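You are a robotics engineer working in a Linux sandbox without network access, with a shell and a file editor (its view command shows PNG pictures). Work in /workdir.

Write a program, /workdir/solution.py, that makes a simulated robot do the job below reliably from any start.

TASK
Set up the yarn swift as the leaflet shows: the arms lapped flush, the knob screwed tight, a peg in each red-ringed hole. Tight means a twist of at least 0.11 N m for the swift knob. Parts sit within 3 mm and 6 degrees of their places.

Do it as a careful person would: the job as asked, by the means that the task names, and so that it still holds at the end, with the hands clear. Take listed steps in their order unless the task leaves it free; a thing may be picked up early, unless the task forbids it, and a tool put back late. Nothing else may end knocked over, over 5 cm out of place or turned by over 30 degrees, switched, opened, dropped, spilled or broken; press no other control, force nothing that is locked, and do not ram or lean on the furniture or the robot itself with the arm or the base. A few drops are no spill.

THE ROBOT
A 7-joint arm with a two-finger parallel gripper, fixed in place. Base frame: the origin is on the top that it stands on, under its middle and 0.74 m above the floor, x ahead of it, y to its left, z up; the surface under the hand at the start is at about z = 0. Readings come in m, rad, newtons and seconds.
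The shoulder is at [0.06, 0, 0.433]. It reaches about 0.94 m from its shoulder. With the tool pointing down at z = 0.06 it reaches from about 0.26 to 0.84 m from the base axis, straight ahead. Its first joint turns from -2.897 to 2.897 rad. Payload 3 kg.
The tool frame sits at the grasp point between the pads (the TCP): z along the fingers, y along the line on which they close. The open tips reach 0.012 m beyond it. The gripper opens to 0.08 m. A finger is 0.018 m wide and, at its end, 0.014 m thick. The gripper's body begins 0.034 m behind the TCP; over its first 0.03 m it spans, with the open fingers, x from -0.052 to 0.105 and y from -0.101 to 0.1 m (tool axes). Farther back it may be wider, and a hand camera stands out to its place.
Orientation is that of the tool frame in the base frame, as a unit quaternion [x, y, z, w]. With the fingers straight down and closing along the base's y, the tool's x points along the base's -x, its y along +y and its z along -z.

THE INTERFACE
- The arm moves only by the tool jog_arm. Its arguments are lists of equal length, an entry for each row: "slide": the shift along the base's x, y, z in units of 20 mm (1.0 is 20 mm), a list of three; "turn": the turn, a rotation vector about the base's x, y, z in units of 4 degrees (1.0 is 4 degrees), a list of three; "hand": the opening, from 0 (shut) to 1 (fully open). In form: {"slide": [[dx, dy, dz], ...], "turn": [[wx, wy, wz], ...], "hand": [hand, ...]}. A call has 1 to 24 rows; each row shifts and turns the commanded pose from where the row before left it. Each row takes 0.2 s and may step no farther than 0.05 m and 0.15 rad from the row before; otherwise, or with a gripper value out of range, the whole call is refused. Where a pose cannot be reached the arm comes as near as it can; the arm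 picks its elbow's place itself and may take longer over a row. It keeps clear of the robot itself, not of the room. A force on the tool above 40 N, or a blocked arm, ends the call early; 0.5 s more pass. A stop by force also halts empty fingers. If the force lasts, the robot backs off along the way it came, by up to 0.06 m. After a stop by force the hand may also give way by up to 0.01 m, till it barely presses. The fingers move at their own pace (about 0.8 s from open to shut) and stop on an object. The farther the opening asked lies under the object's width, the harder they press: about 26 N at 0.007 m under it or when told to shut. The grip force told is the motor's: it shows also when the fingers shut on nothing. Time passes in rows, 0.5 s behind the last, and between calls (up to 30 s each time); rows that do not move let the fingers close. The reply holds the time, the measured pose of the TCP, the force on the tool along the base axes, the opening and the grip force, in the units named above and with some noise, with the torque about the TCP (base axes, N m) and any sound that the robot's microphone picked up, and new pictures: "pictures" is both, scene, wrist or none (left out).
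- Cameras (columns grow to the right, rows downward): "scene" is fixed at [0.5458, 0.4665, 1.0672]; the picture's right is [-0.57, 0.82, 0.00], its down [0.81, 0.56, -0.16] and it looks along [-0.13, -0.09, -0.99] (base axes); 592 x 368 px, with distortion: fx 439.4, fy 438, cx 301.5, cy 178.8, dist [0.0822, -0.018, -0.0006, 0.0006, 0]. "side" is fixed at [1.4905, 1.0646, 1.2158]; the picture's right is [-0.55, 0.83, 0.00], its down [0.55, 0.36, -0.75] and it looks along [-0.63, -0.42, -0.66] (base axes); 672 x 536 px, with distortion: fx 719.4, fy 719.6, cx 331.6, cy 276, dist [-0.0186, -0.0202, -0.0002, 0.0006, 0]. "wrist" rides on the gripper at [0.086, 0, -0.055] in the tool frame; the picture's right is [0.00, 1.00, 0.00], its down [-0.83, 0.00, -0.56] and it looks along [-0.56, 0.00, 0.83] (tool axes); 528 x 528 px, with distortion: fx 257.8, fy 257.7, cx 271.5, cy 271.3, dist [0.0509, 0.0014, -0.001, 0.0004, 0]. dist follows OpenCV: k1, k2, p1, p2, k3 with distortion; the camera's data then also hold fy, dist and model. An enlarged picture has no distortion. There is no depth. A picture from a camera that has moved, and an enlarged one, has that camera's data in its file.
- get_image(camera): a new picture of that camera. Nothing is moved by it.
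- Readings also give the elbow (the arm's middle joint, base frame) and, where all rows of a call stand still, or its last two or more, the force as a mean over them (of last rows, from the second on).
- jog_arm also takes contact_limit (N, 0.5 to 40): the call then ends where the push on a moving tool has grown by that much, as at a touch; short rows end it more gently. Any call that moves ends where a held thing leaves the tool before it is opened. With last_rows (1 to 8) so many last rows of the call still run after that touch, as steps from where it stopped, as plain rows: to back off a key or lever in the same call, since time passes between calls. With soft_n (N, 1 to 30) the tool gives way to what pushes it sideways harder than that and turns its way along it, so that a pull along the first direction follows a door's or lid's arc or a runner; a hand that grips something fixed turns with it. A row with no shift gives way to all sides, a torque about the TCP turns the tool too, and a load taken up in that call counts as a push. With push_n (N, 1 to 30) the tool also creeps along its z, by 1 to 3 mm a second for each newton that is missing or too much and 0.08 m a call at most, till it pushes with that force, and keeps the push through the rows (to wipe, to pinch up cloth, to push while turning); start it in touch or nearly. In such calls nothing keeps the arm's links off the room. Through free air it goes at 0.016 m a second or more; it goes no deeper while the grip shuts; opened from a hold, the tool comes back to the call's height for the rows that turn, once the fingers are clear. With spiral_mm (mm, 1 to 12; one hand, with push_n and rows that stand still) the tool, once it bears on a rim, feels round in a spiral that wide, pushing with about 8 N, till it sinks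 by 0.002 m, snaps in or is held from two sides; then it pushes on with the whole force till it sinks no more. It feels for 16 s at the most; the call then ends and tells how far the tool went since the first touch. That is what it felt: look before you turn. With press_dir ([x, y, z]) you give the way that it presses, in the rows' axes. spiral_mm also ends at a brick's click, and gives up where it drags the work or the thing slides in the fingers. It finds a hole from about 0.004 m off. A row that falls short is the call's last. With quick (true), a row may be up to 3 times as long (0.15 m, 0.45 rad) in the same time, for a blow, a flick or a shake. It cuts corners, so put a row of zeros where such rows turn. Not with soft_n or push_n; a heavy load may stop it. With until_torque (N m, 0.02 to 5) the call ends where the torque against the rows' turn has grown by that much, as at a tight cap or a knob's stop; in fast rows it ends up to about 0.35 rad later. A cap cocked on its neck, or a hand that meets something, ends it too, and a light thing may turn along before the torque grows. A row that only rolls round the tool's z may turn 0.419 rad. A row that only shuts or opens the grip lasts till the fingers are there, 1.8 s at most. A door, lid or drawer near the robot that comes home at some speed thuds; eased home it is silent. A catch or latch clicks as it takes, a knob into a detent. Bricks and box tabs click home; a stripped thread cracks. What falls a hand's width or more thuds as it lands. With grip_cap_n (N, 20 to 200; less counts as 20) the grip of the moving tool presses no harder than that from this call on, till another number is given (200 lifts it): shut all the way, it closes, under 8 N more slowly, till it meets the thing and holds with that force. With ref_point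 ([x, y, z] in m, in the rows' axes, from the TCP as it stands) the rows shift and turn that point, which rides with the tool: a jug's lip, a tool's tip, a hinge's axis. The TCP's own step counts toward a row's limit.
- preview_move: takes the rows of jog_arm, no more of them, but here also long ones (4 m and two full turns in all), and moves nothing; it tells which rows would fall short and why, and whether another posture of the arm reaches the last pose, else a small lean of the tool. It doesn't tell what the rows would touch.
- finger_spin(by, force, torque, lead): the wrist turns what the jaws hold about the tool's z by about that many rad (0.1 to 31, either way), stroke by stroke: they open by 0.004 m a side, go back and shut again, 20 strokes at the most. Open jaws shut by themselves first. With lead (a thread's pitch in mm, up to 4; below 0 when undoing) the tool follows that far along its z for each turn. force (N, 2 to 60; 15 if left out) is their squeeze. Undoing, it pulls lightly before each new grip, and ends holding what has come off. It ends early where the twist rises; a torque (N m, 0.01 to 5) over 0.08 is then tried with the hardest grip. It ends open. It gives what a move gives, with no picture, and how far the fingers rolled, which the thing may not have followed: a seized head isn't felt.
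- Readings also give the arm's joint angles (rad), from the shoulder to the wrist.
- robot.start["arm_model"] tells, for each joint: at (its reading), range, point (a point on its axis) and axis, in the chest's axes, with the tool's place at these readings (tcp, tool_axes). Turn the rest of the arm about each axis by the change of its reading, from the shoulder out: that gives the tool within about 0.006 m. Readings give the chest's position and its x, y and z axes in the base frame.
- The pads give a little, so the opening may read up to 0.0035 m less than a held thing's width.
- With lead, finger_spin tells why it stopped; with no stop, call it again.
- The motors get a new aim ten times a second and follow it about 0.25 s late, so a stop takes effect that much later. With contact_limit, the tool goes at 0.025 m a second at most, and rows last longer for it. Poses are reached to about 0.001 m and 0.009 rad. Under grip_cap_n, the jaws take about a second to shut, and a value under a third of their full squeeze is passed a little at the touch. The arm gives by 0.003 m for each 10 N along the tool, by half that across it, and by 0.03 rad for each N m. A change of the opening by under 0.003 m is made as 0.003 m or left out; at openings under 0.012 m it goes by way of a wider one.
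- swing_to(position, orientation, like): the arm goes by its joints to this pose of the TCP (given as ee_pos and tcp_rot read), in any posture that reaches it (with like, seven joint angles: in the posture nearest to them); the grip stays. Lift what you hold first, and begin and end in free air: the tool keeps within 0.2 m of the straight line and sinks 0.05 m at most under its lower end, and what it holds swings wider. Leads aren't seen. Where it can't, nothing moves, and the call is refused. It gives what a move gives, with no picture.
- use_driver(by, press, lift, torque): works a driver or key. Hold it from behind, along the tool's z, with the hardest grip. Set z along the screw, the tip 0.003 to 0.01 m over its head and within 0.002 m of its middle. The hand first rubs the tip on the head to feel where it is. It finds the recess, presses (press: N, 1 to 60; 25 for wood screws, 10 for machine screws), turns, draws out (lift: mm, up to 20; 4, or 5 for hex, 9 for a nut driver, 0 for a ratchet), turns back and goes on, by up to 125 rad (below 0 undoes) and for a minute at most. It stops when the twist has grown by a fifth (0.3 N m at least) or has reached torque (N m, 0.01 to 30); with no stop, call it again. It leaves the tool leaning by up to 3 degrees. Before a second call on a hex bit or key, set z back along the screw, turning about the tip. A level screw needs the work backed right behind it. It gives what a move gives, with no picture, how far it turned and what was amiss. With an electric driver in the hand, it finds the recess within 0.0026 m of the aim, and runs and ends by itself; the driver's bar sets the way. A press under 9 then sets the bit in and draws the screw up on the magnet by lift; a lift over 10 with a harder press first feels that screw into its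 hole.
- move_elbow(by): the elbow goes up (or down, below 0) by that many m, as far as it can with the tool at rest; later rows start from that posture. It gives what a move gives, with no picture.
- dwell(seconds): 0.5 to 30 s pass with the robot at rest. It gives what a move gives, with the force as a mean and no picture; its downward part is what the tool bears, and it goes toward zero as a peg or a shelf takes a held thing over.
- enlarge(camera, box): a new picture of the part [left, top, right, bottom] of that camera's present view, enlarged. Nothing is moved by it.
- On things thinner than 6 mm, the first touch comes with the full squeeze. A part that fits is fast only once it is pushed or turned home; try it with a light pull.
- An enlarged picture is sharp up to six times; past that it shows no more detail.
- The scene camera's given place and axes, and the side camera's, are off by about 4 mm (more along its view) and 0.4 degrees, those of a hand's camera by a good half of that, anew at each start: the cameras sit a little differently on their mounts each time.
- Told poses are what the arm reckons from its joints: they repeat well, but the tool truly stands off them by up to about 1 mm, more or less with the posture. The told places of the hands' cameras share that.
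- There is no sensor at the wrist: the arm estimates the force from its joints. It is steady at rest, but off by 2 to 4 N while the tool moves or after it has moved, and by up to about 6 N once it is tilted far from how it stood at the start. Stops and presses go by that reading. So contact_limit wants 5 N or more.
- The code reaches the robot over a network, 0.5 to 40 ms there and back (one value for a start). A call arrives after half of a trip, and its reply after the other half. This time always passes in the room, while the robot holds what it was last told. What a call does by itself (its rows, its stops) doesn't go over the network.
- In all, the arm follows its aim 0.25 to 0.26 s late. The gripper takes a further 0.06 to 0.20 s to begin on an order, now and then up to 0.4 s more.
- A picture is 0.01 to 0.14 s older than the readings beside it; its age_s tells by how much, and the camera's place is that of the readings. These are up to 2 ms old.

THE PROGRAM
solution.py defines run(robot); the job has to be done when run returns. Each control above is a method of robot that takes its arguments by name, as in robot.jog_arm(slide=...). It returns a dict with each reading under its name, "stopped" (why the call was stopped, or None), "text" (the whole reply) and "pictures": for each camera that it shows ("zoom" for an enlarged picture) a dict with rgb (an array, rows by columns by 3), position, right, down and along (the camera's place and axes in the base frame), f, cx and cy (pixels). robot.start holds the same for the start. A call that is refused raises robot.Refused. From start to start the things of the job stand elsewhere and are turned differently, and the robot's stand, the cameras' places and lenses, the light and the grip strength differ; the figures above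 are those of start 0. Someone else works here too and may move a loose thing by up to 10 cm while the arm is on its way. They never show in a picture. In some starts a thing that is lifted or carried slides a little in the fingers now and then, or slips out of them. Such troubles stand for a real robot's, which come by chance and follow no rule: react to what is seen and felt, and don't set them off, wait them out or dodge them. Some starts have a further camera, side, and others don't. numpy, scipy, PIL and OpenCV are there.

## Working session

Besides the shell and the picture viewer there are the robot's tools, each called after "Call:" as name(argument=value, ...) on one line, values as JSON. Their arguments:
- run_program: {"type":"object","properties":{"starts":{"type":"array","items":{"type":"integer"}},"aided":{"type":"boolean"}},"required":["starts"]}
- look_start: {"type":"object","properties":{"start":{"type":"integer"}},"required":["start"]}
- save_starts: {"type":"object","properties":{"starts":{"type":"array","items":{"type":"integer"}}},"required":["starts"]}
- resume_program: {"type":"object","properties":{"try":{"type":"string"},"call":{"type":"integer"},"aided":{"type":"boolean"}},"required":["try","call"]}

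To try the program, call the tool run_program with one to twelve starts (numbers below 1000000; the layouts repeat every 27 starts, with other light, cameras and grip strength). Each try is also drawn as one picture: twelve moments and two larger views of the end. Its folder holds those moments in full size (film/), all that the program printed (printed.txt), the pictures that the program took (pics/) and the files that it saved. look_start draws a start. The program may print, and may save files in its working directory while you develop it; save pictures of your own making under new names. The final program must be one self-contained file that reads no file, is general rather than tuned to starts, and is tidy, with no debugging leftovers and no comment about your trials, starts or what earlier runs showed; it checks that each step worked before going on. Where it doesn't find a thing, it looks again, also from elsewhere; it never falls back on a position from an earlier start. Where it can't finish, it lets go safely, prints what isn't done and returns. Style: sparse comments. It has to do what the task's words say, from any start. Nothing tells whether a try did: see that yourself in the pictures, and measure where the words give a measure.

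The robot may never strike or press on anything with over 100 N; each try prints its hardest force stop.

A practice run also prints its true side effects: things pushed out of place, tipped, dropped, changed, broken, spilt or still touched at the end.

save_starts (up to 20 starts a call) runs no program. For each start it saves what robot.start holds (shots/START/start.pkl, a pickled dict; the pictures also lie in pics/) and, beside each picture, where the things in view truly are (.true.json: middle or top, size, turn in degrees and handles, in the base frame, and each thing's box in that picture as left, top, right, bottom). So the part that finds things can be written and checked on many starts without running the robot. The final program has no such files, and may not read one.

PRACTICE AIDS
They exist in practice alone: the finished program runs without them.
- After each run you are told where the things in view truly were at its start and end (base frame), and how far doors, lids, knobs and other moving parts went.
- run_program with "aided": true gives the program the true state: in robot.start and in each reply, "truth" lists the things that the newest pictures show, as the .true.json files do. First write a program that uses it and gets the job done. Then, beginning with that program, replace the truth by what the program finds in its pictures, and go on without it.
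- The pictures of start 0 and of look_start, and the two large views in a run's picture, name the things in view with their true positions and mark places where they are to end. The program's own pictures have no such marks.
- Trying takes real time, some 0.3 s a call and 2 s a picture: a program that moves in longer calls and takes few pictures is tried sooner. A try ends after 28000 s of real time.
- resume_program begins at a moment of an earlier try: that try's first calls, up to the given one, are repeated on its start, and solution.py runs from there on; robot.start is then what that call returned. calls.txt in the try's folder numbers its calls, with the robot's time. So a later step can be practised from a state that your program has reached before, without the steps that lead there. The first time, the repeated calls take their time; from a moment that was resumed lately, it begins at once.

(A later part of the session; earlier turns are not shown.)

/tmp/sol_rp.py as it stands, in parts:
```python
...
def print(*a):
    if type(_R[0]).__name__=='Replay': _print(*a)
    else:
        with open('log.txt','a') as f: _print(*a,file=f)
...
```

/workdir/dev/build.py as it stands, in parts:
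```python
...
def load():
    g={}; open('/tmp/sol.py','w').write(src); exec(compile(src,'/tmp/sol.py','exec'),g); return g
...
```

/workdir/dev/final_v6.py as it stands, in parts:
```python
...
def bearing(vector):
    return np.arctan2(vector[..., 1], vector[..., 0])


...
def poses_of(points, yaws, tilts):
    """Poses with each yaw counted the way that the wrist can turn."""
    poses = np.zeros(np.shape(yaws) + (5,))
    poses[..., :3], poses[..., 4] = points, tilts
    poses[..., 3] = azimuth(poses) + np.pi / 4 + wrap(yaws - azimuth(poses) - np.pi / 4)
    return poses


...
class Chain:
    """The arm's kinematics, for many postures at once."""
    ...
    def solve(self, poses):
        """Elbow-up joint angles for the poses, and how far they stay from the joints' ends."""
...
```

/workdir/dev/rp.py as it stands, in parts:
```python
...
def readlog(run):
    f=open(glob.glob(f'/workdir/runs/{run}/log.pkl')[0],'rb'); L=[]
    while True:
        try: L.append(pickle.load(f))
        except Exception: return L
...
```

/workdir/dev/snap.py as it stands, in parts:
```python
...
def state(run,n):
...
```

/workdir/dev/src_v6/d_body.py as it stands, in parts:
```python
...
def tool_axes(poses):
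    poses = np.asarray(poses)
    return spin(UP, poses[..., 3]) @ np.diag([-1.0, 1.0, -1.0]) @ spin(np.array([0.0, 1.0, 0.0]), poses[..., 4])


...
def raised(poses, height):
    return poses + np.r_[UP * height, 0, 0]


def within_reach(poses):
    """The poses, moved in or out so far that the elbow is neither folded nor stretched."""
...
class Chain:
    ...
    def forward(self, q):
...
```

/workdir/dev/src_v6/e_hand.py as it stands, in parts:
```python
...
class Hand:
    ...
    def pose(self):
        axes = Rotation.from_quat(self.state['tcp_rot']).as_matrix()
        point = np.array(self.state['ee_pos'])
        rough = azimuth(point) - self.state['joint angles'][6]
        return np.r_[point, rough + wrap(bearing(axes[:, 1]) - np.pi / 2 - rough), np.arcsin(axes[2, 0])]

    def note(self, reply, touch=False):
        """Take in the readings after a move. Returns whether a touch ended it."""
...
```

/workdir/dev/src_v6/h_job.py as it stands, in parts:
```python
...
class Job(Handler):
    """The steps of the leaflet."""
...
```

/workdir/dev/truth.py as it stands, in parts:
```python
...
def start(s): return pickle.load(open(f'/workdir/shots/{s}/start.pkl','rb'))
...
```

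```bash
cd /workdir/runs; d=$(ls -d *_start251 | tail -1); echo $d; cut -c1-230 $d/log.txt | head -120
```

```text
064_start251
  > survey[] #0 t0
 survey[] #9 ->  
    foot [ 412. -320.    0.] y0.0 t[0. 0.]
    lower arm [ 332. -564.    0.] y16.5 t[0. 0.]
    upper arm [ 320. -688.    0.] y175.5 t[0. 0.]
    ring [ 220. -236.    0.] y0.0 t[0. 0.]
    knob [244.  92.   0.] y0.0 t[0. 0.]
    fixtures [(316, array([-0.03, -0.45,  0.12]))] q[0.75, 0.5, 0.44, 0.42, 0.45]
 > find['rack'] #9 t9.2
  > calibrate[] #46 t49.3
 calibrate[] #78 ->  [ 0.8628 -3.0887  4.7451] [-0.0036 -0.002  -0.0017] [ 414.3 -325.4    0. ] y-1.1 t[0. 0.] truth [0.414, -0.325, 0.041] y50.0 t0 q[0.96]
take_bearings[] #86 ->  scene [ 2.3014 -2.9832  0.    ] rack [300.2 -39.6   0. ] y89.6 t[0. 0.] q[0.9, 0.88, 0.92, 0.89, 0.89, 0.06, 0.89, 0.08, 0.43]
> mount['ring'] #86 t98.8
 > pick['ring'] #86 t98.8
  plan ring 6.3 [ 0.2223 -0.239   0.0136  1.9199  0.    ] cpu 3.5
  locate['ring'] #94 -> True [ 222.6 -241.2    0. ] y-1.8 t[0. 0.] truth [0.222, -0.241, 0.005] y48.0 t0 q[0.95, 0.95] pose [ 0.2296 -0.2486  0.1035  1.9218 -0.0005] q3 -0.04
  locate['ring'] #97 -> True [ 222.7 -241.4    0. ] y-0.7 t[0. 0.] truth [0.222, -0.241, 0.005] y48.0 t0 q[0.96, 0.96] pose [ 0.2221 -0.2413  0.0436  1.9234 -0.0018] q3 -0.047
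 > insert[] #102 t128.6
  measure_held[] #108 -> True [ 0.7 -0.1 12.8] up [-0.1 -0.1] q[0.93] pose [ 0.4141 -0.3253  0.1095  2.0961  0.0003] q3 -0.003
  measure_foot[] #109 -> True [ 414.2 -325.3    0. ] y-1.1 t[0. 0.] truth [0.414, -0.325, 0.041] y50.0 t0 q[0.9]
   #113 t142.1 jog_arm [0.4135, -0.3252, 0.0532] F [-0.2, 0.8, 0.8] op 0.0392 stopped in row 14: the force on the tool changed by as much as was asked; the commanded po []  
  > release[] #113 t142.1
 leave[] #118 ->  q[0.85] fit [ 413.9 -325.7   40.4] y-0.3 t[ 0.3 -0.2]
> prepare_cross[] #118 t147.7
 > inspect['lower arm'] #118 t147.7
  locate['lower arm'] #126 -> True [ 331.  -571.8    0. ] y16.4 t[0. 0.] truth [0.331, -0.572, 0.009] y17.0 t0 q[0.9, 0.9, 0.9, 0.17, 0.19, 0.79, 0.43] pose [ 0.3335 -0.5677  0.17    2.0926 -0.001 ] q3 0.012
 plan_cross[] #126 ->  172
> mount['lower arm'] #126 t155.8
 > pick['lower arm'] #126 t155.8
  plan lower arm 1.8 [ 0.3627 -0.5624  0.0143  0.2861  0.    ] cpu 0.9
  locate['lower arm'] #134 -> True [ 331.2 -571.5    0. ] y16.4 t[0. 0.] truth [0.331, -0.572, 0.009] y17.0 t0 q[0.96, 0.96, 0.96, 0.47, 0.96, 0.96, 0.96] pose [ 0.3623 -0.5625  0.1039  0.2889 -0.    ] q3 -0.002
  locate['lower arm'] #138 -> True [ 331.3 -571.7    0. ] y16.4 t[0. 0.] truth [0.331, -0.572, 0.009] y17.0 t0 q[0.91, 0.91, 0.91, 0.91, 0.44, 0.9, 0.9] pose [ 0.3632 -0.5624  0.0446  0.2889 -0.    ] q3 0.0
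 > insert[] #143 t195.7
  measure_held[] #152 -> True [33.4 -0.1 13.2] up [0.1 0.1] q[0.85] pose [ 0.4469 -0.3295  0.1292 -0.1321  0.002 ] q3 -0.023
  measure_held[] #156 -> True [33.4 -0.1 13.2] up [0.1 0.2] q[0.85] pose [ 0.4478 -0.3299  0.1097 -0.1321  0.002 ] q3 -0.021
  measure_foot[] #157 -> True [ 414.4 -325.2    0. ] y-1.1 t[0. 0.] truth [0.414, -0.325, 0.041] y50.0 t0 q[0.98]
   #161 t214.7 jog_arm [0.4477, -0.3289, 0.0625] F [-0.4, -0.5, 1.2] op 0.0298 stopped in row 12: the force on the tool changed by as much as was asked; the commanded po []  
  > release[] #161 t214.7
 leave[] #167 ->  q[0.9] fit [ 415.  -325.    49.2] y172.4 t[0.2 0.6]
> mount['upper arm'] #167 t220.5
 > pick['upper arm'] #167 t220.5
  plan upper arm 1.4 [ 0.3552 -0.6936  0.0143 -0.0785  0.    ] cpu 0.9
  locate['upper arm'] #175 -> True [ 317.4 -696.1    0. ] y174.5 t[0. 0.] truth [0.317, -0.696, 0.009] y175.0 t180 q[0.96, 0.96, 0.96, 0.96, 0.96, 0.99, 0.99] pose [ 0.3555 -0.6933  0.1044 -0.076  -0.0019] q3 -0.009
  locate['upper arm'] #179 -> True [ 317.6 -696.2    0. ] y174.5 t[0. 0.] truth [0.317, -0.696, 0.009] y175.0 t180 q[0.94, 0.94, 0.94, 0.94, 0.94, 0.95, 0.95] pose [ 0.3506 -0.6995  0.0445 -0.09    0.0077] q3 -0.019
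 > insert[] #184 t245.5
  measure_held[] #194 -> True [32.8 -0.2 13.6] up [ 0.3 -0. ] q[0.95] pose [ 0.4191 -0.2921  0.13    1.4364  0.0039] q3 0.007
  measure_held[] #198 -> True [32.8 -0.2 13.6] up [ 0.3 -0.1] q[0.97] pose [ 0.418  -0.2925  0.1098  1.4363  0.0004] q3 0.002
  measure_foot[] #199 -> True [ 414.1 -325.5    0. ] y-1.1 t[0. 0.] truth [0.414, -0.325, 0.041] y50.0 t0 q[1.0]
  measure_cross['lower arm'] #200 -> True [ 414.3 -324.2   47.8] y172.4 t[-0.  -0.3] truth [0.415, -0.325, 0.058] y-7.0 t0 q[0.94]
   #204 t265.0 jog_arm [0.4177, -0.2937, 0.0856] F [-0.5, 0.6, -1.1] op 0.0298 stopped in row 5: the force on the tool changed by as much as was asked; the commanded pos []  
   #205 t266.6 jog_arm [0.4185, -0.2929, 0.0716] F [-1.3, 0.7, -1.0] op 0.0298 stopped in row 5: the force on the tool changed by as much as was asked; the commanded pos []  
  measure_held[] #216 -> True [32.7 -0.2 13.7] up [ 0.3 -0. ] q[0.96] pose [ 0.4096 -0.3576  0.1092 -1.6996  0.0028] q3 0.007
  measure_foot[] #217 -> True [ 414.4 -325.5    0. ] y-1.1 t[0. 0.] truth [0.414, -0.325, 0.041] y50.0 t0 q[1.0]
  measure_cross['lower arm'] #218 -> True [ 413.1 -326.4   47.8] y173.0 t[-0.  1.] truth [0.414, -0.326, 0.058] y-7.0 t0 q[0.98]
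   #222 t287.3 jog_arm [0.4098, -0.3578, 0.0622] F [-0.8, 0.4, 2.3] op 0.0298 stopped in row 12: the force on the tool changed by as much as was asked; the commanded po []  
  > release[] #222 t287.3
 leave[] #228 ->  q[0.99] fit [ 413.9 -325.1   49.2] y-96.9 t[-0.8  0. ]
> screw_on[] #228 t292.9
 > pick['knob'] #228 t292.9
  plan knob 29.5 [ 0.2472  0.0885  0.0202  2.618  -0.2   ] cpu 0.8
  locate['knob'] #239 -> True [251.2  82.6   0. ] y-22.3 t[0. 0.] truth [0.252, 0.082, 0.014] y-42.0 t0 q[0.98, 0.98] pose [ 0.3142  0.1203  0.1106  2.6148 -0.1978] q3 0.169
  plan knob 36.3 [ 0.2522  0.0822  0.0202 -0.3491  0.2   ] cpu 0.5
  locate['knob'] #248 -> True [251.8  82.7   0. ] y-25.3 t[0. 0.] truth [0.252, 0.082, 0.014] y-42.0 t0 q[0.95, 0.96] pose [ 0.3138  0.1085  0.1097 -0.3475  0.1973] q3 0.052
  locate['knob'] #252 -> True [252.3  82.5   0. ] y-23.0 t[0. 0.] truth [0.252, 0.082, 0.014] y-42.0 t0 q[0.99, 0.99] pose [ 0.2529  0.0825  0.0499 -0.3477  0.1977] q3 0.206
 > insert[] #257 t339.4
  measure_held[] #265 -> True [-2.5 -0.2 20.3] up [10.8  0. ] q[1.0] pose [ 0.415  -0.3266  0.1163 -0.4796  0.2032] q3 -0.017
  measure_foot[] #266 -> True [ 414.1 -325.5    0. ] y-1.1 t[0. 0.] truth [0.414, -0.325, 0.041] y50.0 t0 q[1.0]
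   #270 t355.5 jog_arm [0.4154, -0.3261, 0.0969] F [-1.4, 0.4, 0.8] op 0.0328 stopped in row 4: the force on the tool changed by as much as was asked; the commanded pos []  
   #276 t427.9 finger_spin [0.4151, -0.3255, 0.0916] F [-0.7, 0.0, 1.1] op 0.0506 None [] 18.5 
   #277 t492.1 finger_spin [0.4139, -0.3249, 0.0887] F [-0.5, 0.6, 0.0] op 0.0506 None [] 15.708 
   #278 t527.8 finger_spin [0.4144, -0.325, 0.0879] F [0.4, -0.5, -0.1] op 0.0509 the twist at the wrist rose to the torque asked for [] 3.211 
> mount['peg 1', 'peg 2', 'peg 3', 'peg 4'] #281 t532.4
 > pick['peg 1'] #281 t532.4
  plan peg 1 13.3 [ 0.3001 -0.1081  0.0782 -1.2217  0.2   ] cpu 2.8
  locate['peg 1'] #287 -> True [ 300.2 -106.9    9. ] y90.0 t[0. 0.] truth [0.3, -0.107, 0.057] y90.0 t0 q[0.71, 0.51, 0.13, 0.73, 0.1, 0.11, 0.71, 0.18, 0.15] pose [ 0.3303 -0.1218  0.1677 -1.222   0.1989] q3 0.113
  locate['peg 1'] #290 -> True [ 299.9 -106.8    9. ] y89.7 t[0. 0.] truth [0.3, -0.107, 0.057] y90.0 t0 q[0.86, 0.86, 0.86, 0.86, 0.42, 0.12, 0.86, 0.1, 0.32] pose [ 0.3004 -0.1074  0.1236 -1.222   0.1989] q3 0.23
 > insert[] #295 t560.1
  measure_held[] #304 -> True [-14.4  -0.2  67.9] up [11.5  0.1] q[0.97] pose [ 0.5523 -0.3432  0.1538 -0.1253  0.1951] q3 0.019
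  measure_cross['lower arm'] #306 -> True [ 414.2 -324.5   48.5] y173.1 t[-0.3  1.2] truth [0.414, -0.325, 0.058] y-7.0 t0 q[0.95]
  > release[] #310 t575.3
 leave[] #315 ->  q[0.97] fit [ 554.  -341.    50.8] y172.9 t[-0.  -0.1]
> mount['peg 2', 'peg 3', 'peg 4'] #315 t581.0
 > pick['peg 2'] #315 t581.0
  plan peg 2 15.1 [ 0.3006 -0.0627  0.0782 -1.0472  0.2   ] cpu 2.5
  locate['peg 2'] #322 -> True [300.3 -61.9   9. ] y90.1 t[0. 0.] truth [0.3, -0.062, 0.057] y90.0 t0 q[0.73, 0.45, 0.14, 0.72, 0.1, 0.17, 0.73, 0.2, 0.14] pose [ 0.3475 -0.0754  0.1688 -1.0482  0.2012] q3 0.002
  locate['peg 2'] #325 -> True [300.2 -62.3   9. ] y89.8 t[0. 0.] truth [0.3, -0.062, 0.057] y90.0 t0 q[0.88, 0.88, 0.88, 0.88, 0.88, 0.04, 0.88, 0.09, 0.88] pose [ 0.3015 -0.0626  0.1229 -1.0477  0.1938] q3 0.18
 > insert[] #330 t609.7
  measure_held[] #338 -> True [-13.5   0.1  67.6] up [11.1 -0.3] q[0.99] pose [ 0.2757 -0.3068  0.1536 -0.1227  0.1987] q3 -0.052
  measure_cross['lower arm'] #340 -> True [ 413.6 -325.4   49.1] y173.0 t[-0.  -0.3] truth [0.414, -0.325, 0.058] y-7.0 t0 q[0.93]
  > release[] #344 t623.8
 leave[] #349 ->  q[1.0] fit [ 275.4 -308.8   50.6] y172.7 t[-0.  0.]
> mount['peg 3', 'peg 4'] #349 t629.4
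 > pick['peg 4'] #349 t629.4
  plan peg 4 15.6 [0.301  0.0287 0.0782 1.0472 0.2   ] cpu 2.4
  locate['peg 4'] #357 -> True [300.3  27.5   9. ] y89.8 t[0. 0.] truth [0.3, 0.028, 0.057] y90.0 t0 q[0.72, 0.47, 0.5, 0.73, 0.17, 0.12, 0.23, 0.09, 0.25] pose [0.3583 0.0357 0.1679 1.0476 0.1982] q3 -0.01
  locate['peg 4'] #360 -> True [300.3  26.9   9. ] y89.7 t[0. 0.] truth [0.3, 0.028, 0.057] y90.0 t0 q[0.82, 0.83, 0.82, 0.83, 0.05, 0.84, 0.83, 0.73, 0.13] pose [0.3011 0.0282 0.1233 1.0478 0.1992] q3 -0.197
 > insert[] #366 t660.8
  measure_held[] #373 -> True [-13.9   0.   67.2] up [11.6 -0.2] q[0.98] pose [ 0.4321 -0.1853  0.1536  1.453   0.1999] q3 -0.072
  measure_cross['upper arm'] #375 -> True [ 413.9 -325.1   49.7] y-96.9 t[0.  0.2] truth [0.414, -0.325, 0.058] y-7.0 t0 q[0.99]
  > release[] #379 t674.3
 leave[] #384 ->  q[0.89] fit [ 430.4 -185.7   50.7] y-97.2 t[0.1 0. ]
> mount['peg 3'] #384 t680.0
 > pick['peg 3'] #384 t680.0
  plan peg 3 14.6 [ 0.3007 -0.0173  0.0782  0.8727  0.2   ] cpu 3.2
  locate['peg 3'] #390 -> True [300.2 -17.6   9. ] y89.7 t[0. 0.] truth [0.3, -0.017, 0.057] y90.0 t0 q[0.76, 0.76, 0.0, 0.76, 0.25, 0.16, 0.55, 0.15, 0.24] pose [ 0.3607 -0.0219  0.1678  0.8732  0.1936] q3 0.037
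  locate['peg 3'] #393 -> True [300.2 -18.    9. ] y89.7 t[0. 0.] truth [0.3, -0.017, 0.057] y90.0 t0 q[0.89, 0.87, 0.89, 0.91, 0.0, 0.89, 0.9, 0.74, 0.18] pose [ 0.3002 -0.0169  0.1239  0.8746  0.2008] q3 -0.148
 > insert[] #398 t706.9
  measure_held[] #407 -> True [-13.4  -0.1  68.7] up [11.4 -0. ] q[0.98] pose [ 0.3968 -0.464   0.1553  1.4528  0.1986] q3 -0.023
  measure_cross['upper arm'] #409 -> True [ 414.9 -325.7   49.8] y-96.8 t[ 0.5 -0.1] truth [0.414, -0.325, 0.058] y-7.0 t0 q[0.98]
  > release[] #413 t724.3
 leave[] #418 ->  q[0.91] fit [ 398.9 -464.    50.7] y-96.9 t[0.  0.1]
> stand_down[] #418 t729.9
calls 423 t 738.1 cpu 79
```

```bash
cd /workdir; cat > solution.py <<'E'
def run(robot):
    print({k:v for k,v in robot.start.items() if k in ('t','ee_pos','tcp_rot','joint angles','elbow','opening','stopped','wrist_force')})
    print(robot.start['text'][:900])
E
```

```text
(no output)
```

Call:
resume_program(try="063_start251", call=235)

```text
start 251: the program ran to its end; ended at 314 s after 0 calls; force stops 0; side effects: swift knob is still touched; picture: runs/065_start251/film.png
truly, at the start (base frame, m): swift foot middle [0.414, -0.325, 0.041], turned 50.0 degrees; thrust ring middle [0.222, -0.241, 0.005], turned 48.0 degrees; swift arm middle [0.331, -0.572, 0.009], turned 17.0 degrees; swift arm middle [0.317, -0.696, 0.009], turned 175.0 degrees; yarn peg middle [0.3, -0.107, 0.057], turned 90.0 degrees; yarn peg middle [0.3, -0.062, 0.057], turned 90.0 degrees; yarn peg middle [0.3, -0.017, 0.057], turned 90.0 degrees; yarn peg middle [0.3, 0.028, 0.057], turned 90.0 degrees; swift knob middle [0.252, 0.082, 0.014], turned -42.0 degrees
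truly, at the end (base frame, m): swift foot middle [0.414, -0.325, 0.041], turned 50.0 degrees; thrust ring middle [0.414, -0.325, 0.045], turned 57.0 degrees; swift arm middle [0.414, -0.326, 0.058], turned -7.0 degrees; swift arm middle [0.414, -0.326, 0.058], turned -97.0 degrees; yarn peg middle [0.3, -0.107, 0.057], turned 90.0 degrees; yarn peg middle [0.3, -0.062, 0.057], turned 90.0 degrees; yarn peg middle [0.3, -0.017, 0.057], turned 90.0 degrees; yarn peg middle [0.3, 0.028, 0.057], turned 90.0 degrees; swift knob middle [0.312, 0.108, 0.104], turned -41.0 degrees; lantern cane middle [0.303, 0.22, 0.047], turned 90.0 degrees; lantern cane middle [0.341, 0.22, 0.047], turned 90.0 degrees; lantern cane middle [0.265, 0.22, 0.047], turned 90.0 degrees; lantern cane middle [0.379, 0.22, 0.047], turned 90.0 degrees; lantern cane middle [0.417, 0.22, 0.047], turned 90.0 degrees; lantern cane middle [0.455, 0.22, 0.047], turned 90.0 degrees; knurled nut middle [0.28, 0.31, 0.009], turned 90.0 degrees
{'stopped': None, 't': 314.4, 'ee_pos': [0.3136, 0.1079, 0.1102], 'tcp_rot': [0.17, 0.98, 0.017, -0.101], 'wrist_force': [-0.4, 0.0, 0.0], 'opening': 0.033, 'joint angles': [-0.422, 0.738, 0.89, 2.506, 2.143, -0.506, -1.463], 'elbow': [0.3151, -0.0452, 0.632]}
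t: 314.4
ee_pos: [0.3136, 0.1079, 0.1102]
tcp_rot: [0.17, 0.98, 0.017, -0.101]
wrist_force: [-0.4, 0.0, 0.0]
mean force: [-0.34, 0.09, 0.16]
torque: [0.03, -0.02, 0.15]
opening: 0.033
finger_force: 38.2
joint angles: [-0.422, 0.738, 0.89, 2.506, 2.143, -0.506, -1.463]
elbow: [0.3151, -0.0452, 0.632]
joints allow a turn about the tool's z of: [4.189, -2.269]
chest position: [0.0001, 0.0001, 0.433]
chest axes: [[1.0, 0.0, 0.0], [0.0, 1.0, 0.0], [0.0, 0.0, 1.0]]
```

Call:
resume_program(try="063_start251", call=237)

```text
start 251: the program ran to its end; ended at 318 s after 0 calls; force stops 0; side effects: swift knob is still touched; picture: runs/066_start251/film.png
truly, at the start (base frame, m): swift foot middle [0.414, -0.325, 0.041], turned 50.0 degrees; thrust ring middle [0.222, -0.241, 0.005], turned 48.0 degrees; swift arm middle [0.331, -0.572, 0.009], turned 17.0 degrees; swift arm middle [0.317, -0.696, 0.009], turned 175.0 degrees; yarn peg middle [0.3, -0.107, 0.057], turned 90.0 degrees; yarn peg middle [0.3, -0.062, 0.057], turned 90.0 degrees; yarn peg middle [0.3, -0.017, 0.057], turned 90.0 degrees; yarn peg middle [0.3, 0.028, 0.057], turned 90.0 degrees; swift knob middle [0.252, 0.082, 0.014], turned -42.0 degrees
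truly, at the end (base frame, m): swift foot middle [0.414, -0.325, 0.041], turned 50.0 degrees; swift arm middle [0.414, -0.326, 0.058], turned -7.0 degrees; swift arm middle [0.414, -0.326, 0.058], turned -97.0 degrees; yarn peg middle [0.3, -0.107, 0.057], turned 90.0 degrees; yarn peg middle [0.3, -0.062, 0.057], turned 90.0 degrees; yarn peg middle [0.3, -0.017, 0.057], turned 90.0 degrees; yarn peg middle [0.3, 0.028, 0.057], turned 90.0 degrees; swift knob middle [0.394, 0.035, 0.133], turned -43.0 degrees; lantern cane middle [0.379, 0.22, 0.047], turned 90.0 degrees; lantern cane middle [0.417, 0.22, 0.047], turned 90.0 degrees; lantern cane middle [0.341, 0.22, 0.047], turned 90.0 degrees; lantern cane middle [0.455, 0.22, 0.047], turned 90.0 degrees; lantern cane middle [0.303, 0.22, 0.047], turned 90.0 degrees; lantern cane middle [0.265, 0.22, 0.047], turned 90.0 degrees; knurled nut middle [0.28, 0.31, 0.009], turned 90.0 degrees; lantern ring middle [0.42, 0.35, 0.007], turned 90.0 degrees
{'stopped': None, 't': 318.3, 'ee_pos': [0.3957, 0.0347, 0.1396], 'tcp_rot': [0.187, 0.977, 0.017, -0.098], 'wrist_force': [-0.6, -0.3, -0.8], 'opening': 0.033, 'joint angles': [-0.297, 0.616, 0.421, 2.194, 2.855, -0.576, -2.433], 'elbow': [0.3031, -0.0392, 0.647]}
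t: 318.3
ee_pos: [0.3957, 0.0347, 0.1396]
tcp_rot: [0.187, 0.977, 0.017, -0.098]
wrist_force: [-0.6, -0.3, -0.8]
mean force: [-0.59, -0.07, -0.62]
torque: [0.1, -0.03, -0.02]
opening: 0.033
finger_force: 38.2
joint angles: [-0.297, 0.616, 0.421, 2.194, 2.855, -0.576, -2.433]
elbow: [0.3031, -0.0392, 0.647]
joints allow a turn about the tool's z of: [4.363, -1.047]
chest position: [0.0001, 0.0001, 0.433]
chest axes: [[1.0, 0.0, 0.0], [0.0, 1.0, 0.0], [0.0, 0.0, 1.0]]
```

Call:
resume_program(try="063_start251", call=243)

```text
start 251: the program ran to its end; ended at 324 s after 0 calls; force stops 0; side effects: swift knob is still touched; picture: runs/067_start251/film.png
truly, at the start (base frame, m): swift foot middle [0.414, -0.325, 0.041], turned 50.0 degrees; thrust ring middle [0.222, -0.241, 0.005], turned 48.0 degrees; swift arm middle [0.331, -0.572, 0.009], turned 17.0 degrees; swift arm middle [0.317, -0.696, 0.009], turned 175.0 degrees; yarn peg middle [0.3, -0.107, 0.057], turned 90.0 degrees; yarn peg middle [0.3, -0.062, 0.057], turned 90.0 degrees; yarn peg middle [0.3, -0.017, 0.057], turned 90.0 degrees; yarn peg middle [0.3, 0.028, 0.057], turned 90.0 degrees; swift knob middle [0.252, 0.082, 0.014], turned -42.0 degrees
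truly, at the end (base frame, m): swift foot middle [0.414, -0.325, 0.041], turned 50.0 degrees; thrust ring middle [0.414, -0.325, 0.045], turned 57.0 degrees; swift arm middle [0.414, -0.326, 0.058], turned -7.0 degrees; swift arm middle [0.414, -0.326, 0.058], turned -97.0 degrees; yarn peg middle [0.3, -0.107, 0.057], turned 90.0 degrees; yarn peg middle [0.3, -0.062, 0.057], turned 90.0 degrees; yarn peg middle [0.3, -0.017, 0.057], turned 90.0 degrees; yarn peg middle [0.3, 0.028, 0.057], turned 90.0 degrees; swift knob middle [0.401, -0.114, 0.123], turned -46.0 degrees; lantern cane middle [0.417, 0.22, 0.047], turned 90.0 degrees; lantern cane middle [0.379, 0.22, 0.047], turned 90.0 degrees; lantern cane middle [0.455, 0.22, 0.047], turned 90.0 degrees; lantern cane middle [0.341, 0.22, 0.047], turned 90.0 degrees; lantern cane middle [0.303, 0.22, 0.047], turned 90.0 degrees; lantern cane middle [0.265, 0.22, 0.047], turned 90.0 degrees
{'stopped': None, 't': 323.5, 'ee_pos': [0.4026, -0.114, 0.1292], 'tcp_rot': [0.209, 0.975, 0.019, -0.076], 'wrist_force': [0.0, -0.2, -0.1], 'opening': 0.033, 'joint angles': [-0.55, 0.644, 0.279, 2.115, 2.875, -0.574, -2.793], 'elbow': [0.288, -0.1131, 0.6378]}
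t: 323.5
ee_pos: [0.4026, -0.114, 0.1292]
tcp_rot: [0.209, 0.975, 0.019, -0.076]
wrist_force: [0.0, -0.2, -0.1]
torque: [0.12, -0.06, 0.09]
opening: 0.033
finger_force: 38.6
joint angles: [-0.55, 0.644, 0.279, 2.115, 2.875, -0.574, -2.793]
elbow: [0.288, -0.1131, 0.6378]
out of reach, approached as far as the arm can: row 1 (row 1: joint 5, 6 at its end (1 is at the shoulder); short by 0.01 m and 0.017 rad)
joints allow a turn about the tool's z of: [4.712, -0.873]
chest position: [0.0001, 0.0001, 0.433]
chest axes: [[1.0, 0.0, 0.0], [0.0, 1.0, 0.0], [0.0, 0.0, 1.0]]
```

```bash
cd /workdir/dev; cat > w1.py <<'E'
import rp,numpy as np,glob,pickle,os
np.set_printoptions(precision=2,suppress=True,linewidth=200)
G={}; exec(open('final_v6.py').read(),G); globals().update(G)
L=rp.readlog('064_start251'); ch=Chain(L[0][2]); print(ch.range.T)
for n in range(228,266):
    name,kw,r=L[n]
    if 'joint angles' in r and name in('jog_arm','swing_to'):
        ax=Rotation.from_quat(r['tcp_rot']).as_matrix(); p=poses_of(r['ee_pos'],np.array([bearing(ax[:,1])-np.pi/2]),np.arcsin(ax[2,0]))
        print(n,name,p[0],np.array(r['joint angles']),ch.solve(p)[0][0])
E
python3 w1.py
cat > w2.py <<'E'
import rp,numpy as np,glob,pickle,os,sys
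from multiprocessing import Pool
def one(d):
    run=d.split('/')[-2]
    try: L=rp.readlog(run)
    except Exception: return None
    Q=np.array([r['joint angles'] for n,k,r in L if 'joint angles' in r and r['joint angles'] is not None])
    if len(Q)<100: return None
    return run,Q[:,5].min(),abs(Q[:,4]).max(),abs(Q[:,2]).max()
ds=sorted(glob.glob('/workdir/runs/0[3-6]*/log.pkl'))
with Pool(4) as p: R=[r for r in p.map(one,ds) if r]
print(len(R))
for r in sorted(R,key=lambda r:r[1])[:25]: print(r)
print()
for r in sorted(R,key=lambda r:-r[2])[:12]: print(r)
E
python3 w2.py
```

```text
[[-2.86 -1.73 -2.86  0.1  -2.86 -0.58 -3.65]
 [ 2.86  1.73  2.86  3.04  2.86  3.12  2.08]]
229 jog_arm [ 0.41 -0.36  0.15 -1.69  0.01] [-0.8   0.41  0.    2.38  0.02  0.36  0.88] [-0.8   0.41  0.    2.38  0.02  0.36  0.88]
230 swing_to [ 0.49 -0.29  0.15 -0.97 -0.03] [-0.57  0.44 -0.01  2.34 -0.03  0.34  0.41] [-0.59  0.44 -0.    2.34 -0.03  0.34  0.41]
231 swing_to [ 0.54 -0.19  0.15 -0.25 -0.06] [-0.38  0.44 -0.    2.35  0.02  0.28 -0.14] [-0.38  0.44  0.    2.35  0.03  0.28 -0.16]
232 swing_to [ 0.55 -0.09  0.15  0.46 -0.09] [-0.18  0.41  0.01  2.42  0.21  0.23 -0.83] [-0.17  0.41  0.01  2.42  0.22  0.23 -0.84]
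233 swing_to [ 0.51  0.01  0.14  1.18 -0.14] [ 0.07  0.35  0.01  2.54  0.56  0.22 -1.65] [ 0.05  0.35  0.02  2.54  0.55  0.22 -1.64]
234 swing_to [ 0.43  0.09  0.14  1.9  -0.17] [ 0.23  0.25  0.06  2.7   0.67  0.25 -2.27] [ 0.27  0.25  0.02  2.7   0.7   0.25 -2.3 ]
235 swing_to [ 0.33  0.13  0.14  2.61 -0.2 ] [ 0.49  0.14  0.02  2.9   0.72  0.26 -2.81] [ 0.5   0.14  0.01  2.9   0.7   0.26 -2.8 ]
236 jog_arm [ 0.31  0.12  0.11  2.62 -0.21] [ 0.41  0.28  0.14  2.86  0.91  0.17 -2.99] [ 0.54  0.29  0.03  2.85  1.03  0.2  -3.08]
237 jog_arm [ 0.31  0.12  0.11  2.61 -0.2 ] [ 0.38  0.28  0.17  2.86  0.95  0.16 -3.02] [ 0.54  0.28  0.03  2.85  1.03  0.19 -3.07]
240 jog_arm [ 0.31  0.12  0.11  2.61 -0.2 ] [ 0.38  0.28  0.17  2.86  0.95  0.16 -3.02] [ 0.54  0.28  0.03  2.85  1.03  0.19 -3.07]
241 jog_arm [ 0.32  0.12  0.11  2.61 -0.2 ] [ 0.38  0.28  0.17  2.86  0.95  0.16 -3.02] [ 0.54  0.28  0.03  2.85  1.03  0.19 -3.07]
242 swing_to [ 0.34  0.13  0.11  1.9  -0.11] [ 0.05  0.34  0.22  2.93 -0.28 -0.12 -1.37] [ 0.05  0.34  0.2   2.93 -0.33 -0.12 -1.33]
243 swing_to [ 0.34  0.13  0.11  1.19 -0.01] [ 0.38  0.32  0.08  2.94  0.14 -0.12 -0.88] [ 0.4   0.32  0.01  2.94 -0.02 -0.12 -0.76]
244 swing_to [0.32 0.11 0.11 0.36 0.1 ] [ 0.43  0.28  0.01  2.94  0.08  0.03 -0.01] [0.4  0.28 0.02 2.94 0.05 0.03 0.01]
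245 swing_to [ 0.31  0.11  0.11 -0.35  0.2 ] [0.48 0.27 0.05 2.88 0.86 0.18 0.01] [0.5  0.27 0.03 2.88 0.87 0.19 0.  ]
246 jog_arm [ 0.31  0.11  0.11 -0.35  0.2 ] [0.47 0.28 0.05 2.88 0.86 0.18 0.01] [ 0.5   0.28  0.03  2.87  0.89  0.19 -0.01]
249 jog_arm [ 0.25  0.08  0.05 -0.35  0.21] [ 0.33  0.59  0.24  2.71  1.96  0.03 -1.08] [ 0.08  0.59  0.12  2.99 -0.14 -0.26  0.67]
250 jog_arm [ 0.25  0.08  0.05 -0.35  0.2 ] [ 0.37  0.59  0.21  2.7   2.    0.04 -1.11] [ 0.11  0.6   0.1   2.99 -0.17 -0.28  0.7 ]
253 jog_arm [ 0.25  0.08  0.05 -0.35  0.2 ] [ 0.37  0.59  0.21  2.7   2.    0.04 -1.11] [ 0.11  0.6   0.1   2.99 -0.17 -0.28  0.7 ]
254 jog_arm [ 0.25  0.08  0.02 -0.35  0.2 ] [ 0.47  0.7   0.1   2.62  2.09  0.11 -1.2 ] [ 0.15  0.74  0.05  2.92 -0.2  -0.35  0.72]
255 jog_arm [ 0.25  0.08  0.02 -0.35  0.2 ] [ 0.47  0.7   0.1   2.62  2.09  0.11 -1.2 ] [ 0.14  0.74  0.05  2.92 -0.2  -0.35  0.72]
256 jog_arm [ 0.25  0.08  0.02 -0.35  0.2 ] [ 0.47  0.7   0.1   2.62  2.09  0.11 -1.2 ] [ 0.14  0.74  0.05  2.92 -0.2  -0.35  0.72]
257 jog_arm [ 0.31  0.11  0.11 -0.35  0.2 ] [0.49 0.27 0.03 2.88 0.86 0.19 0.01] [0.5  0.27 0.02 2.87 0.87 0.2  0.  ]
258 jog_arm [ 0.33  0.11  0.14 -0.35  0.2 ] [ 0.58  0.14 -0.11  2.91  0.61  0.29  0.22] [0.44 0.14 0.01 2.91 0.56 0.27 0.25]
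259 swing_to [ 0.4   0.03  0.14 -0.39  0.2 ] [0.09 0.21 0.01 2.77 0.26 0.36 0.24] [0.1  0.21 0.01 2.77 0.27 0.35 0.23]
260 swing_to [ 0.44 -0.08  0.14 -0.42  0.2 ] [-0.19  0.29 -0.    2.6   0.1   0.45  0.12] [-0.2   0.29  0.    2.6   0.1   0.45  0.12]
261 swing_to [ 0.45 -0.18  0.14 -0.45  0.2 ] [-0.42  0.36 -0.02  2.46  0.01  0.52  0.01] [-0.44  0.36  0.    2.46  0.    0.52  0.01]
262 swing_to [ 0.42 -0.33  0.14 -0.48  0.2 ] [-0.71  0.45 -0.02  2.29 -0.08  0.59 -0.18] [-0.73  0.45 -0.    2.29 -0.09  0.6  -0.17]
263 jog_arm [ 0.42 -0.33  0.12 -0.48  0.2 ] [-0.72  0.51 -0.02  2.28 -0.07  0.56 -0.19] [-0.73  0.51 -0.    2.28 -0.1   0.55 -0.17]
129
('050_start148', np.float64(-0.553), np.float64(0.944), np.float64(0.597))
('040_start121', np.float64(-0.552), np.float64(0.942), np.float64(0.604))
('035_start13', np.float64(-0.548), np.float64(0.941), np.float64(0.599))
('034_start13', np.float64(-0.541), np.float64(0.965), np.float64(0.621))
('045_start129', np.float64(-0.52), np.float64(1.246), np.float64(0.752))
('035_start0', np.float64(-0.506), np.float64(2.023), np.float64(0.703))
('034_start8', np.float64(-0.485), np.float64(1.789), np.float64(0.552))
('051_start158', np.float64(-0.485), np.float64(0.852), np.float64(0.442))
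('045_start125', np.float64(-0.44), np.float64(0.77), np.float64(0.489))
('046_start143', np.float64(-0.433), np.float64(1.55), np.float64(0.62))
('039_start105', np.float64(-0.429), np.float64(1.435), np.float64(0.833))
('050_start155', np.float64(-0.424), np.float64(0.794), np.float64(0.4))
('035_start8', np.float64(-0.412), np.float64(1.669), np.float64(0.536))
('038_start8', np.float64(-0.412), np.float64(1.637), np.float64(1.246))
('035_start20', np.float64(-0.408), np.float64(0.339), np.float64(0.089))
('046_start128', np.float64(-0.408), np.float64(0.763), np.float64(0.41))
('039_start101', np.float64(-0.407), np.float64(0.929), np.float64(0.347))
('040_start116', np.float64(-0.407), np.float64(1.246), np.float64(0.515))
('064_start251', np.float64(-0.405), np.float64(2.094), np.float64(0.536))
('036_start14', np.float64(-0.403), np.float64(0.86), np.float64(0.291))
('039_start107', np.float64(-0.403), np.float64(0.585), np.float64(0.302))
('051_start161', np.float64(-0.398), np.float64(0.602), np.float64(0.276))
('058_start242', np.float64(-0.396), np.float64(0.585), np.float64(0.283))
('045_start134', np.float64(-0.394), np.float64(0.684), np.float64(0.41))
('037_start26', np.float64(-0.391), np.float64(1.955), np.float64(0.415))

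('038_start0', np.float64(-0.323), np.float64(2.246), np.float64(1.004))
('034_start21', np.float64(-0.173), np.float64(2.231), np.float64(0.384))
('035_start21', np.float64(-0.243), np.float64(2.227), np.float64(0.546))
('039_start104', np.float64(-0.356), np.float64(2.162), np.float64(0.393))
('050_start156', np.float64(-0.173), np.float64(2.136), np.float64(0.457))
('064_start251', np.float64(-0.405), np.float64(2.094), np.float64(0.536))
('035_start23', np.float64(-0.356), np.float64(2.059), np.float64(0.426))
('037_start23', np.float64(-0.36), np.float64(2.056), np.float64(0.414))
('035_start0', np.float64(-0.506), np.float64(2.023), np.float64(0.703))
('040_start112', np.float64(-0.255), np.float64(2.016), np.float64(0.433))
('046_start145', np.float64(-0.269), np.float64(1.99), np.float64(0.353))
('037_start26', np.float64(-0.391), np.float64(1.955), np.float64(0.415))
```

```bash
cd /workdir/dev; cat > probe.py <<'E'
import sys,build
code=sys.stdin.read()
open('/workdir/solution.py','w').write(build.src+f'''
def run(robot):
    import pickle
    np.set_printoptions(precision=3,suppress=True,linewidth=200)
    now=robot.start; robot.start=pickle.load(open('/workdir/shots/{sys.argv[1]}/start.pkl','rb'))
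    j=Job(robot); h=j.hand; h.state=now
    def show(tag=''): print(tag,h.pose,np.array(h.state['joint angles']),h.state['stopped'],[l[:150] for l in h.state['text'].split('\\n') if 'reach' in l])
    exec({code!r},dict(globals(),j=j,h=h,robot=robot,show=show))
''')
E
cat build.py; python3 probe.py 251 <<'E'
h.asked=0.0
show('start')
def sw(pose,like=True):
    q=h.chain.solve(pose[None])[0][0]
    try:
        h.note(robot.swing_to(position=pose[:3].tolist(),orientation=Rotation.from_matrix(tool_axes(pose)).as_quat().tolist(),like=q.tolist())); show('swung'); return True
    except robot.Refused as e: print('refused',pose,q,e); return False
p=h.pose
sw(np.array([0.4,0.03,0.14,-0.39,0.2])) or sw(p) or sw(raised(p,0.05)) or sw(within_reach(raised(p,0.1))) or sw(within_reach(raised(p,0.2))) or sw(np.array([0.45,0.1,0.3,-0.39,0]))
E
```

```text
import glob,sys
src=''.join(open(f).read() for f in sorted(glob.glob('/workdir/dev/src/*.py'))).rstrip('\n')+'\n'
def load():
    g={}; open('/tmp/sol.py','w').write(src); exec(compile(src,'/tmp/sol.py','exec'),g); return g
if __name__=='__main__':
    extra=''.join(open('/workdir/dev/'+a).read() for a in sys.argv[1:])
    open('/workdir/solution.py','w').write(src+extra); print(src.count('\n'),'lines')
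```

Call:
save_starts(starts=[251])

```text
shots/251: start.pkl, pics/000_scene.true.json, pics/000_wrist.true.json, pics/000_side.true.json
```

Call:
resume_program(try="063_start251", call=236)

```text
start 251: the program ran to its end; ended at 317 s after 6 calls; force stops 0; side effects: swift knob is still touched; picture: runs/069_start251/film.png
truly, at the start (base frame, m): swift foot middle [0.414, -0.325, 0.041], turned 50.0 degrees; thrust ring middle [0.222, -0.241, 0.005], turned 48.0 degrees; swift arm middle [0.331, -0.572, 0.009], turned 17.0 degrees; swift arm middle [0.317, -0.696, 0.009], turned 175.0 degrees; yarn peg middle [0.3, -0.107, 0.057], turned 90.0 degrees; yarn peg middle [0.3, -0.062, 0.057], turned 90.0 degrees; yarn peg middle [0.3, -0.017, 0.057], turned 90.0 degrees; yarn peg middle [0.3, 0.028, 0.057], turned 90.0 degrees; swift knob middle [0.252, 0.082, 0.014], turned -42.0 degrees
truly, at the end (base frame, m): swift foot middle [0.414, -0.325, 0.041], turned 50.0 degrees; swift arm middle [0.414, -0.326, 0.058], turned -7.0 degrees; swift arm middle [0.414, -0.326, 0.058], turned -97.0 degrees; yarn peg middle [0.3, -0.107, 0.057], turned 90.0 degrees; yarn peg middle [0.3, -0.062, 0.057], turned 90.0 degrees; yarn peg middle [0.3, -0.017, 0.057], turned 90.0 degrees; yarn peg middle [0.3, 0.028, 0.057], turned 90.0 degrees; swift knob middle [0.323, 0.113, 0.133], turned -41.0 degrees; lantern cane middle [0.341, 0.22, 0.047], turned 90.0 degrees; lantern cane middle [0.303, 0.22, 0.047], turned 90.0 degrees; lantern cane middle [0.379, 0.22, 0.047], turned 90.0 degrees; lantern cane middle [0.265, 0.22, 0.047], turned 90.0 degrees; lantern cane middle [0.417, 0.22, 0.047], turned 90.0 degrees; lantern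 cane middle [0.455, 0.22, 0.047], turned 90.0 degrees; knurled nut middle [0.28, 0.31, 0.009], turned 90.0 degrees; lantern ring middle [0.42, 0.35, 0.007], turned 90.0 degrees
start [ 0.325  0.113  0.14  -0.343  0.205] [-0.494  0.709  0.972  2.47   2.269 -0.578 -1.585] None []
refused [ 0.4   0.03  0.14 -0.39  0.2 ] [0.089 0.213 0.005 2.758 0.263 0.359 0.229] it found no way there; nothing moved
refused [ 0.325  0.113  0.14  -0.343  0.205] [0.445 0.138 0.009 2.911 0.556 0.278 0.249] it found no way there; nothing moved
refused [ 0.325  0.113  0.19  -0.343  0.205] [ 0.388 -0.098  0.004  2.961  0.32   0.451  0.435] it found no way there; nothing moved
refused [ 0.334  0.118  0.24  -0.343  0.205] [ 0.36  -0.277  0.003  2.934  0.221  0.654  0.52 ] it found no way there; nothing moved
refused [ 0.325  0.113  0.34  -0.343  0.205] [ 0.333 -0.616  0.002  2.878  0.15   1.046  0.592] it found no way there; nothing moved
refused [ 0.45  0.1   0.3  -0.39  0.  ] [ 0.251 -0.214 -0.     2.694  0.     0.662  0.641] it found no way there; nothing moved
```

```bash
cd /workdir/dev; cat > w3.py <<'E'
import pickle,numpy as np,build
np.set_printoptions(precision=3,suppress=True,linewidth=200)
globals().update(build.load())
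ch=Chain(pickle.load(open('/workdir/shots/251/start.pkl','rb')))
q0=np.array([-0.494,0.709,0.972,2.47,2.269,-0.578,-1.585])
for q1 in ([0.089,0.213,0.005,2.758,0.263,0.359,0.229],[0.445,0.138,0.009,2.911,0.556,0.278,0.249],[0.251,-0.214,0,2.694,0,0.662,0.641]):
    Q=np.linspace(q0,q1,9); _,_,p,R=ch.forward(Q); print(np.c_[p,R[:,:,2]]); print()
E
python3 w3.py; python3 probe.py 251 <<'E'
h.asked=0.0
show('start')
def sw(pose,q=None):
    k={} if q is None else dict(like=list(map(float,q)))
    try:
        h.note(robot.swing_to(position=pose[:3].tolist(),orientation=Rotation.from_matrix(tool_axes(pose)).as_quat().tolist(),**k)); show('swung'); return True
    except robot.Refused as e: print('refused',pose,q,e); return False
nom=lambda p:h.chain.solve(p[None])[0][0]
p=h.pose
for g in (p,raised(p,.05),np.array([0.45,0.1,0.3,-0.39,0])):
    if sw(g,nom(g)): break
else:
    for g in (raised(p,.01),np.array([0.45,0.1,0.3,-0.39,0])):
        if sw(g): break
E
```

```text
[[ 0.324  0.113  0.14  -0.193  0.067 -0.979]
 [ 0.363  0.086  0.118 -0.051  0.044 -0.998]
 [ 0.398  0.068  0.109  0.053  0.057 -0.997]
 [ 0.425  0.058  0.107  0.11   0.094 -0.99 ]
 [ 0.442  0.054  0.111  0.117  0.135 -0.984]
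 [ 0.446  0.053  0.117  0.08   0.166 -0.983]
 [ 0.44   0.05   0.124  0.008  0.17  -0.985]
 [ 0.423  0.043  0.132 -0.085  0.141 -0.986]
 [ 0.4    0.03   0.14  -0.183  0.076 -0.98 ]]

[[ 0.324  0.113  0.14  -0.193  0.067 -0.979]
 [ 0.346  0.095  0.12  -0.078  0.024 -0.997]
 [ 0.366  0.085  0.111  0.01   0.021 -1.   ]
 [ 0.382  0.084  0.11   0.059  0.046 -0.997]
 [ 0.389  0.089  0.113  0.068  0.081 -0.994]
 [ 0.386  0.098  0.118  0.037  0.111 -0.993]
 [ 0.374  0.106  0.125 -0.023  0.124 -0.992]
 [ 0.353  0.112  0.133 -0.104  0.111 -0.988]
 [ 0.324  0.113  0.14  -0.193  0.068 -0.979]]

[[ 0.324  0.113  0.14  -0.193  0.067 -0.979]
 [ 0.387  0.094  0.13   0.023  0.06  -0.998]
 [ 0.443  0.091  0.141  0.175  0.108 -0.979]
 [ 0.483  0.1    0.165  0.248  0.183 -0.952]
 [ 0.504  0.116  0.195  0.246  0.246 -0.937]
 [ 0.507  0.129  0.225  0.193  0.27  -0.943]
 [ 0.494  0.133  0.253  0.117  0.236 -0.965]
 [ 0.473  0.123  0.278  0.045  0.142 -0.989]
 [ 0.45   0.1    0.3   -0.    -0.    -1.   ]]
```

Call:
resume_program(try="063_start251", call=235)

```text
start 251: the program ran to its end; ended at 316 s after 4 calls; force stops 0; side effects: swift knob is still touched; picture: runs/070_start251/film.png
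truly, at the start (base frame, m): swift foot middle [0.414, -0.325, 0.041], turned 50.0 degrees; thrust ring middle [0.222, -0.241, 0.005], turned 48.0 degrees; swift arm middle [0.331, -0.572, 0.009], turned 17.0 degrees; swift arm middle [0.317, -0.696, 0.009], turned 175.0 degrees; yarn peg middle [0.3, -0.107, 0.057], turned 90.0 degrees; yarn peg middle [0.3, -0.062, 0.057], turned 90.0 degrees; yarn peg middle [0.3, -0.017, 0.057], turned 90.0 degrees; yarn peg middle [0.3, 0.028, 0.057], turned 90.0 degrees; swift knob middle [0.252, 0.082, 0.014], turned -42.0 degrees
truly, at the end (base frame, m): swift foot middle [0.414, -0.325, 0.041], turned 50.0 degrees; swift arm middle [0.414, -0.326, 0.058], turned -7.0 degrees; swift arm middle [0.414, -0.326, 0.058], turned -97.0 degrees; yarn peg middle [0.3, -0.107, 0.057], turned 90.0 degrees; yarn peg middle [0.3, -0.062, 0.057], turned 90.0 degrees; yarn peg middle [0.3, -0.017, 0.057], turned 90.0 degrees; yarn peg middle [0.3, 0.028, 0.057], turned 90.0 degrees; swift knob middle [0.312, 0.108, 0.114], turned -41.0 degrees; lantern cane middle [0.303, 0.22, 0.047], turned 90.0 degrees; lantern cane middle [0.341, 0.22, 0.047], turned 90.0 degrees; lantern cane middle [0.265, 0.22, 0.047], turned 90.0 degrees; lantern cane middle [0.379, 0.22, 0.047], turned 90.0 degrees; lantern cane middle [0.417, 0.22, 0.047], turned 90.0 degrees; lantern cane middle [0.455, 0.22, 0.047], turned 90.0 degrees; knurled nut middle [0.28, 0.31, 0.009], turned 90.0 degrees; lantern ring middle [0.42, 0.35, 0.007], turned 90.0 degrees
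start [ 0.314  0.108  0.11  -0.343  0.205] [-0.422  0.738  0.89   2.506  2.143 -0.506 -1.463] None []
refused [ 0.314  0.108  0.11  -0.343  0.205] [0.498 0.272 0.024 2.875 0.863 0.197 0.001] it found no way there; nothing moved
refused [ 0.314  0.108  0.16  -0.343  0.205] [0.423 0.02  0.006 2.973 0.455 0.329 0.327] it found no way there; nothing moved
refused [ 0.45  0.1   0.3  -0.39  0.  ] [ 0.251 -0.214 -0.     2.694  0.     0.662  0.641] it found no way there; nothing moved
swung [ 0.314  0.108  0.121 -0.343  0.205] [-0.358  0.661  0.813  2.478  2.346 -0.471 -1.656] None []
```

```bash
cd /workdir/dev; python3 probe.py 251 <<'E'
h.asked=0.0
show('start')
q0=np.array(h.state['joint angles']); q1=h.chain.solve(raised(h.pose,0.04)[None])[0][0]
for q in np.linspace(q0,q1,7)[1:]:
    _,_,p,R=h.chain.forward(q[None])
    try:
        h.note(robot.swing_to(position=p[0].tolist(),orientation=Rotation.from_matrix(R[0]).as_quat().tolist(),like=q.tolist())); show(f'swung {q}')
    except robot.Refused as e: print('refused',p,q,e)
E
```

```text
(no output)
```

Call:
resume_program(try="063_start251", call=236)

```text
start 251: the program ran to its end; ended at 324 s after 6 calls; force stops 0; side effects: swift knob is still touched; picture: runs/071_start251/film.png
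truly, at the start (base frame, m): swift foot middle [0.414, -0.325, 0.041], turned 50.0 degrees; thrust ring middle [0.222, -0.241, 0.005], turned 48.0 degrees; swift arm middle [0.331, -0.572, 0.009], turned 17.0 degrees; swift arm middle [0.317, -0.696, 0.009], turned 175.0 degrees; yarn peg middle [0.3, -0.107, 0.057], turned 90.0 degrees; yarn peg middle [0.3, -0.062, 0.057], turned 90.0 degrees; yarn peg middle [0.3, -0.017, 0.057], turned 90.0 degrees; yarn peg middle [0.3, 0.028, 0.057], turned 90.0 degrees; swift knob middle [0.252, 0.082, 0.014], turned -42.0 degrees
truly, at the end (base frame, m): swift foot middle [0.414, -0.325, 0.041], turned 50.0 degrees; swift arm middle [0.414, -0.326, 0.058], turned -7.0 degrees; swift arm middle [0.414, -0.326, 0.058], turned -97.0 degrees; yarn peg middle [0.3, -0.107, 0.057], turned 90.0 degrees; yarn peg middle [0.3, -0.062, 0.057], turned 90.0 degrees; yarn peg middle [0.3, -0.017, 0.057], turned 90.0 degrees; yarn peg middle [0.3, 0.028, 0.057], turned 90.0 degrees; swift knob middle [0.323, 0.114, 0.174], turned -41.0 degrees; lantern cane middle [0.341, 0.22, 0.047], turned 90.0 degrees; lantern cane middle [0.303, 0.22, 0.047], turned 90.0 degrees; lantern cane middle [0.379, 0.22, 0.047], turned 90.0 degrees; lantern cane middle [0.265, 0.22, 0.047], turned 90.0 degrees; lantern cane middle [0.417, 0.22, 0.047], turned 90.0 degrees; lantern cane middle [0.455, 0.22, 0.047], turned 90.0 degrees; knurled nut middle [0.28, 0.31, 0.009], turned 90.0 degrees; lantern ring middle [0.42, 0.35, 0.007], turned 90.0 degrees
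start [ 0.325  0.113  0.14  -0.343  0.205] [-0.494  0.709  0.972  2.47   2.269 -0.578 -1.585] None []
swung [-0.346  0.582  0.811  2.551  1.95  -0.413 -1.253] [ 0.365  0.087  0.122 -0.354  0.017] [-0.297  0.56   0.756  2.531  2.033 -0.386 -1.333] None []
swung [-0.197  0.455  0.65   2.632  1.63  -0.248 -0.92 ] [ 0.398  0.083  0.124 -0.339 -0.073] [-0.197  0.459  0.648  2.616  1.681 -0.25  -0.974] None []
swung [-0.049  0.329  0.488  2.713  1.311 -0.083 -0.588] [ 0.41   0.093  0.137 -0.317 -0.069] [-0.059  0.332  0.499  2.714  1.297 -0.091 -0.574] None []
swung [ 0.1    0.202  0.327  2.794  0.991  0.082 -0.255] [ 0.4    0.107  0.153 -0.315  0.007] [ 0.148  0.201  0.281  2.791  0.991  0.089 -0.251] None []
swung [0.248 0.075 0.166 2.874 0.672 0.247 0.077] [ 0.369  0.116  0.168 -0.328  0.117] [0.248 0.075 0.164 2.873 0.672 0.253 0.073] None []
swung [ 0.397 -0.052  0.005  2.955  0.353  0.413  0.41 ] [ 0.325  0.113  0.18  -0.343  0.203] [ 0.265 -0.052  0.143  2.955  0.368  0.415  0.4  ] None []
```

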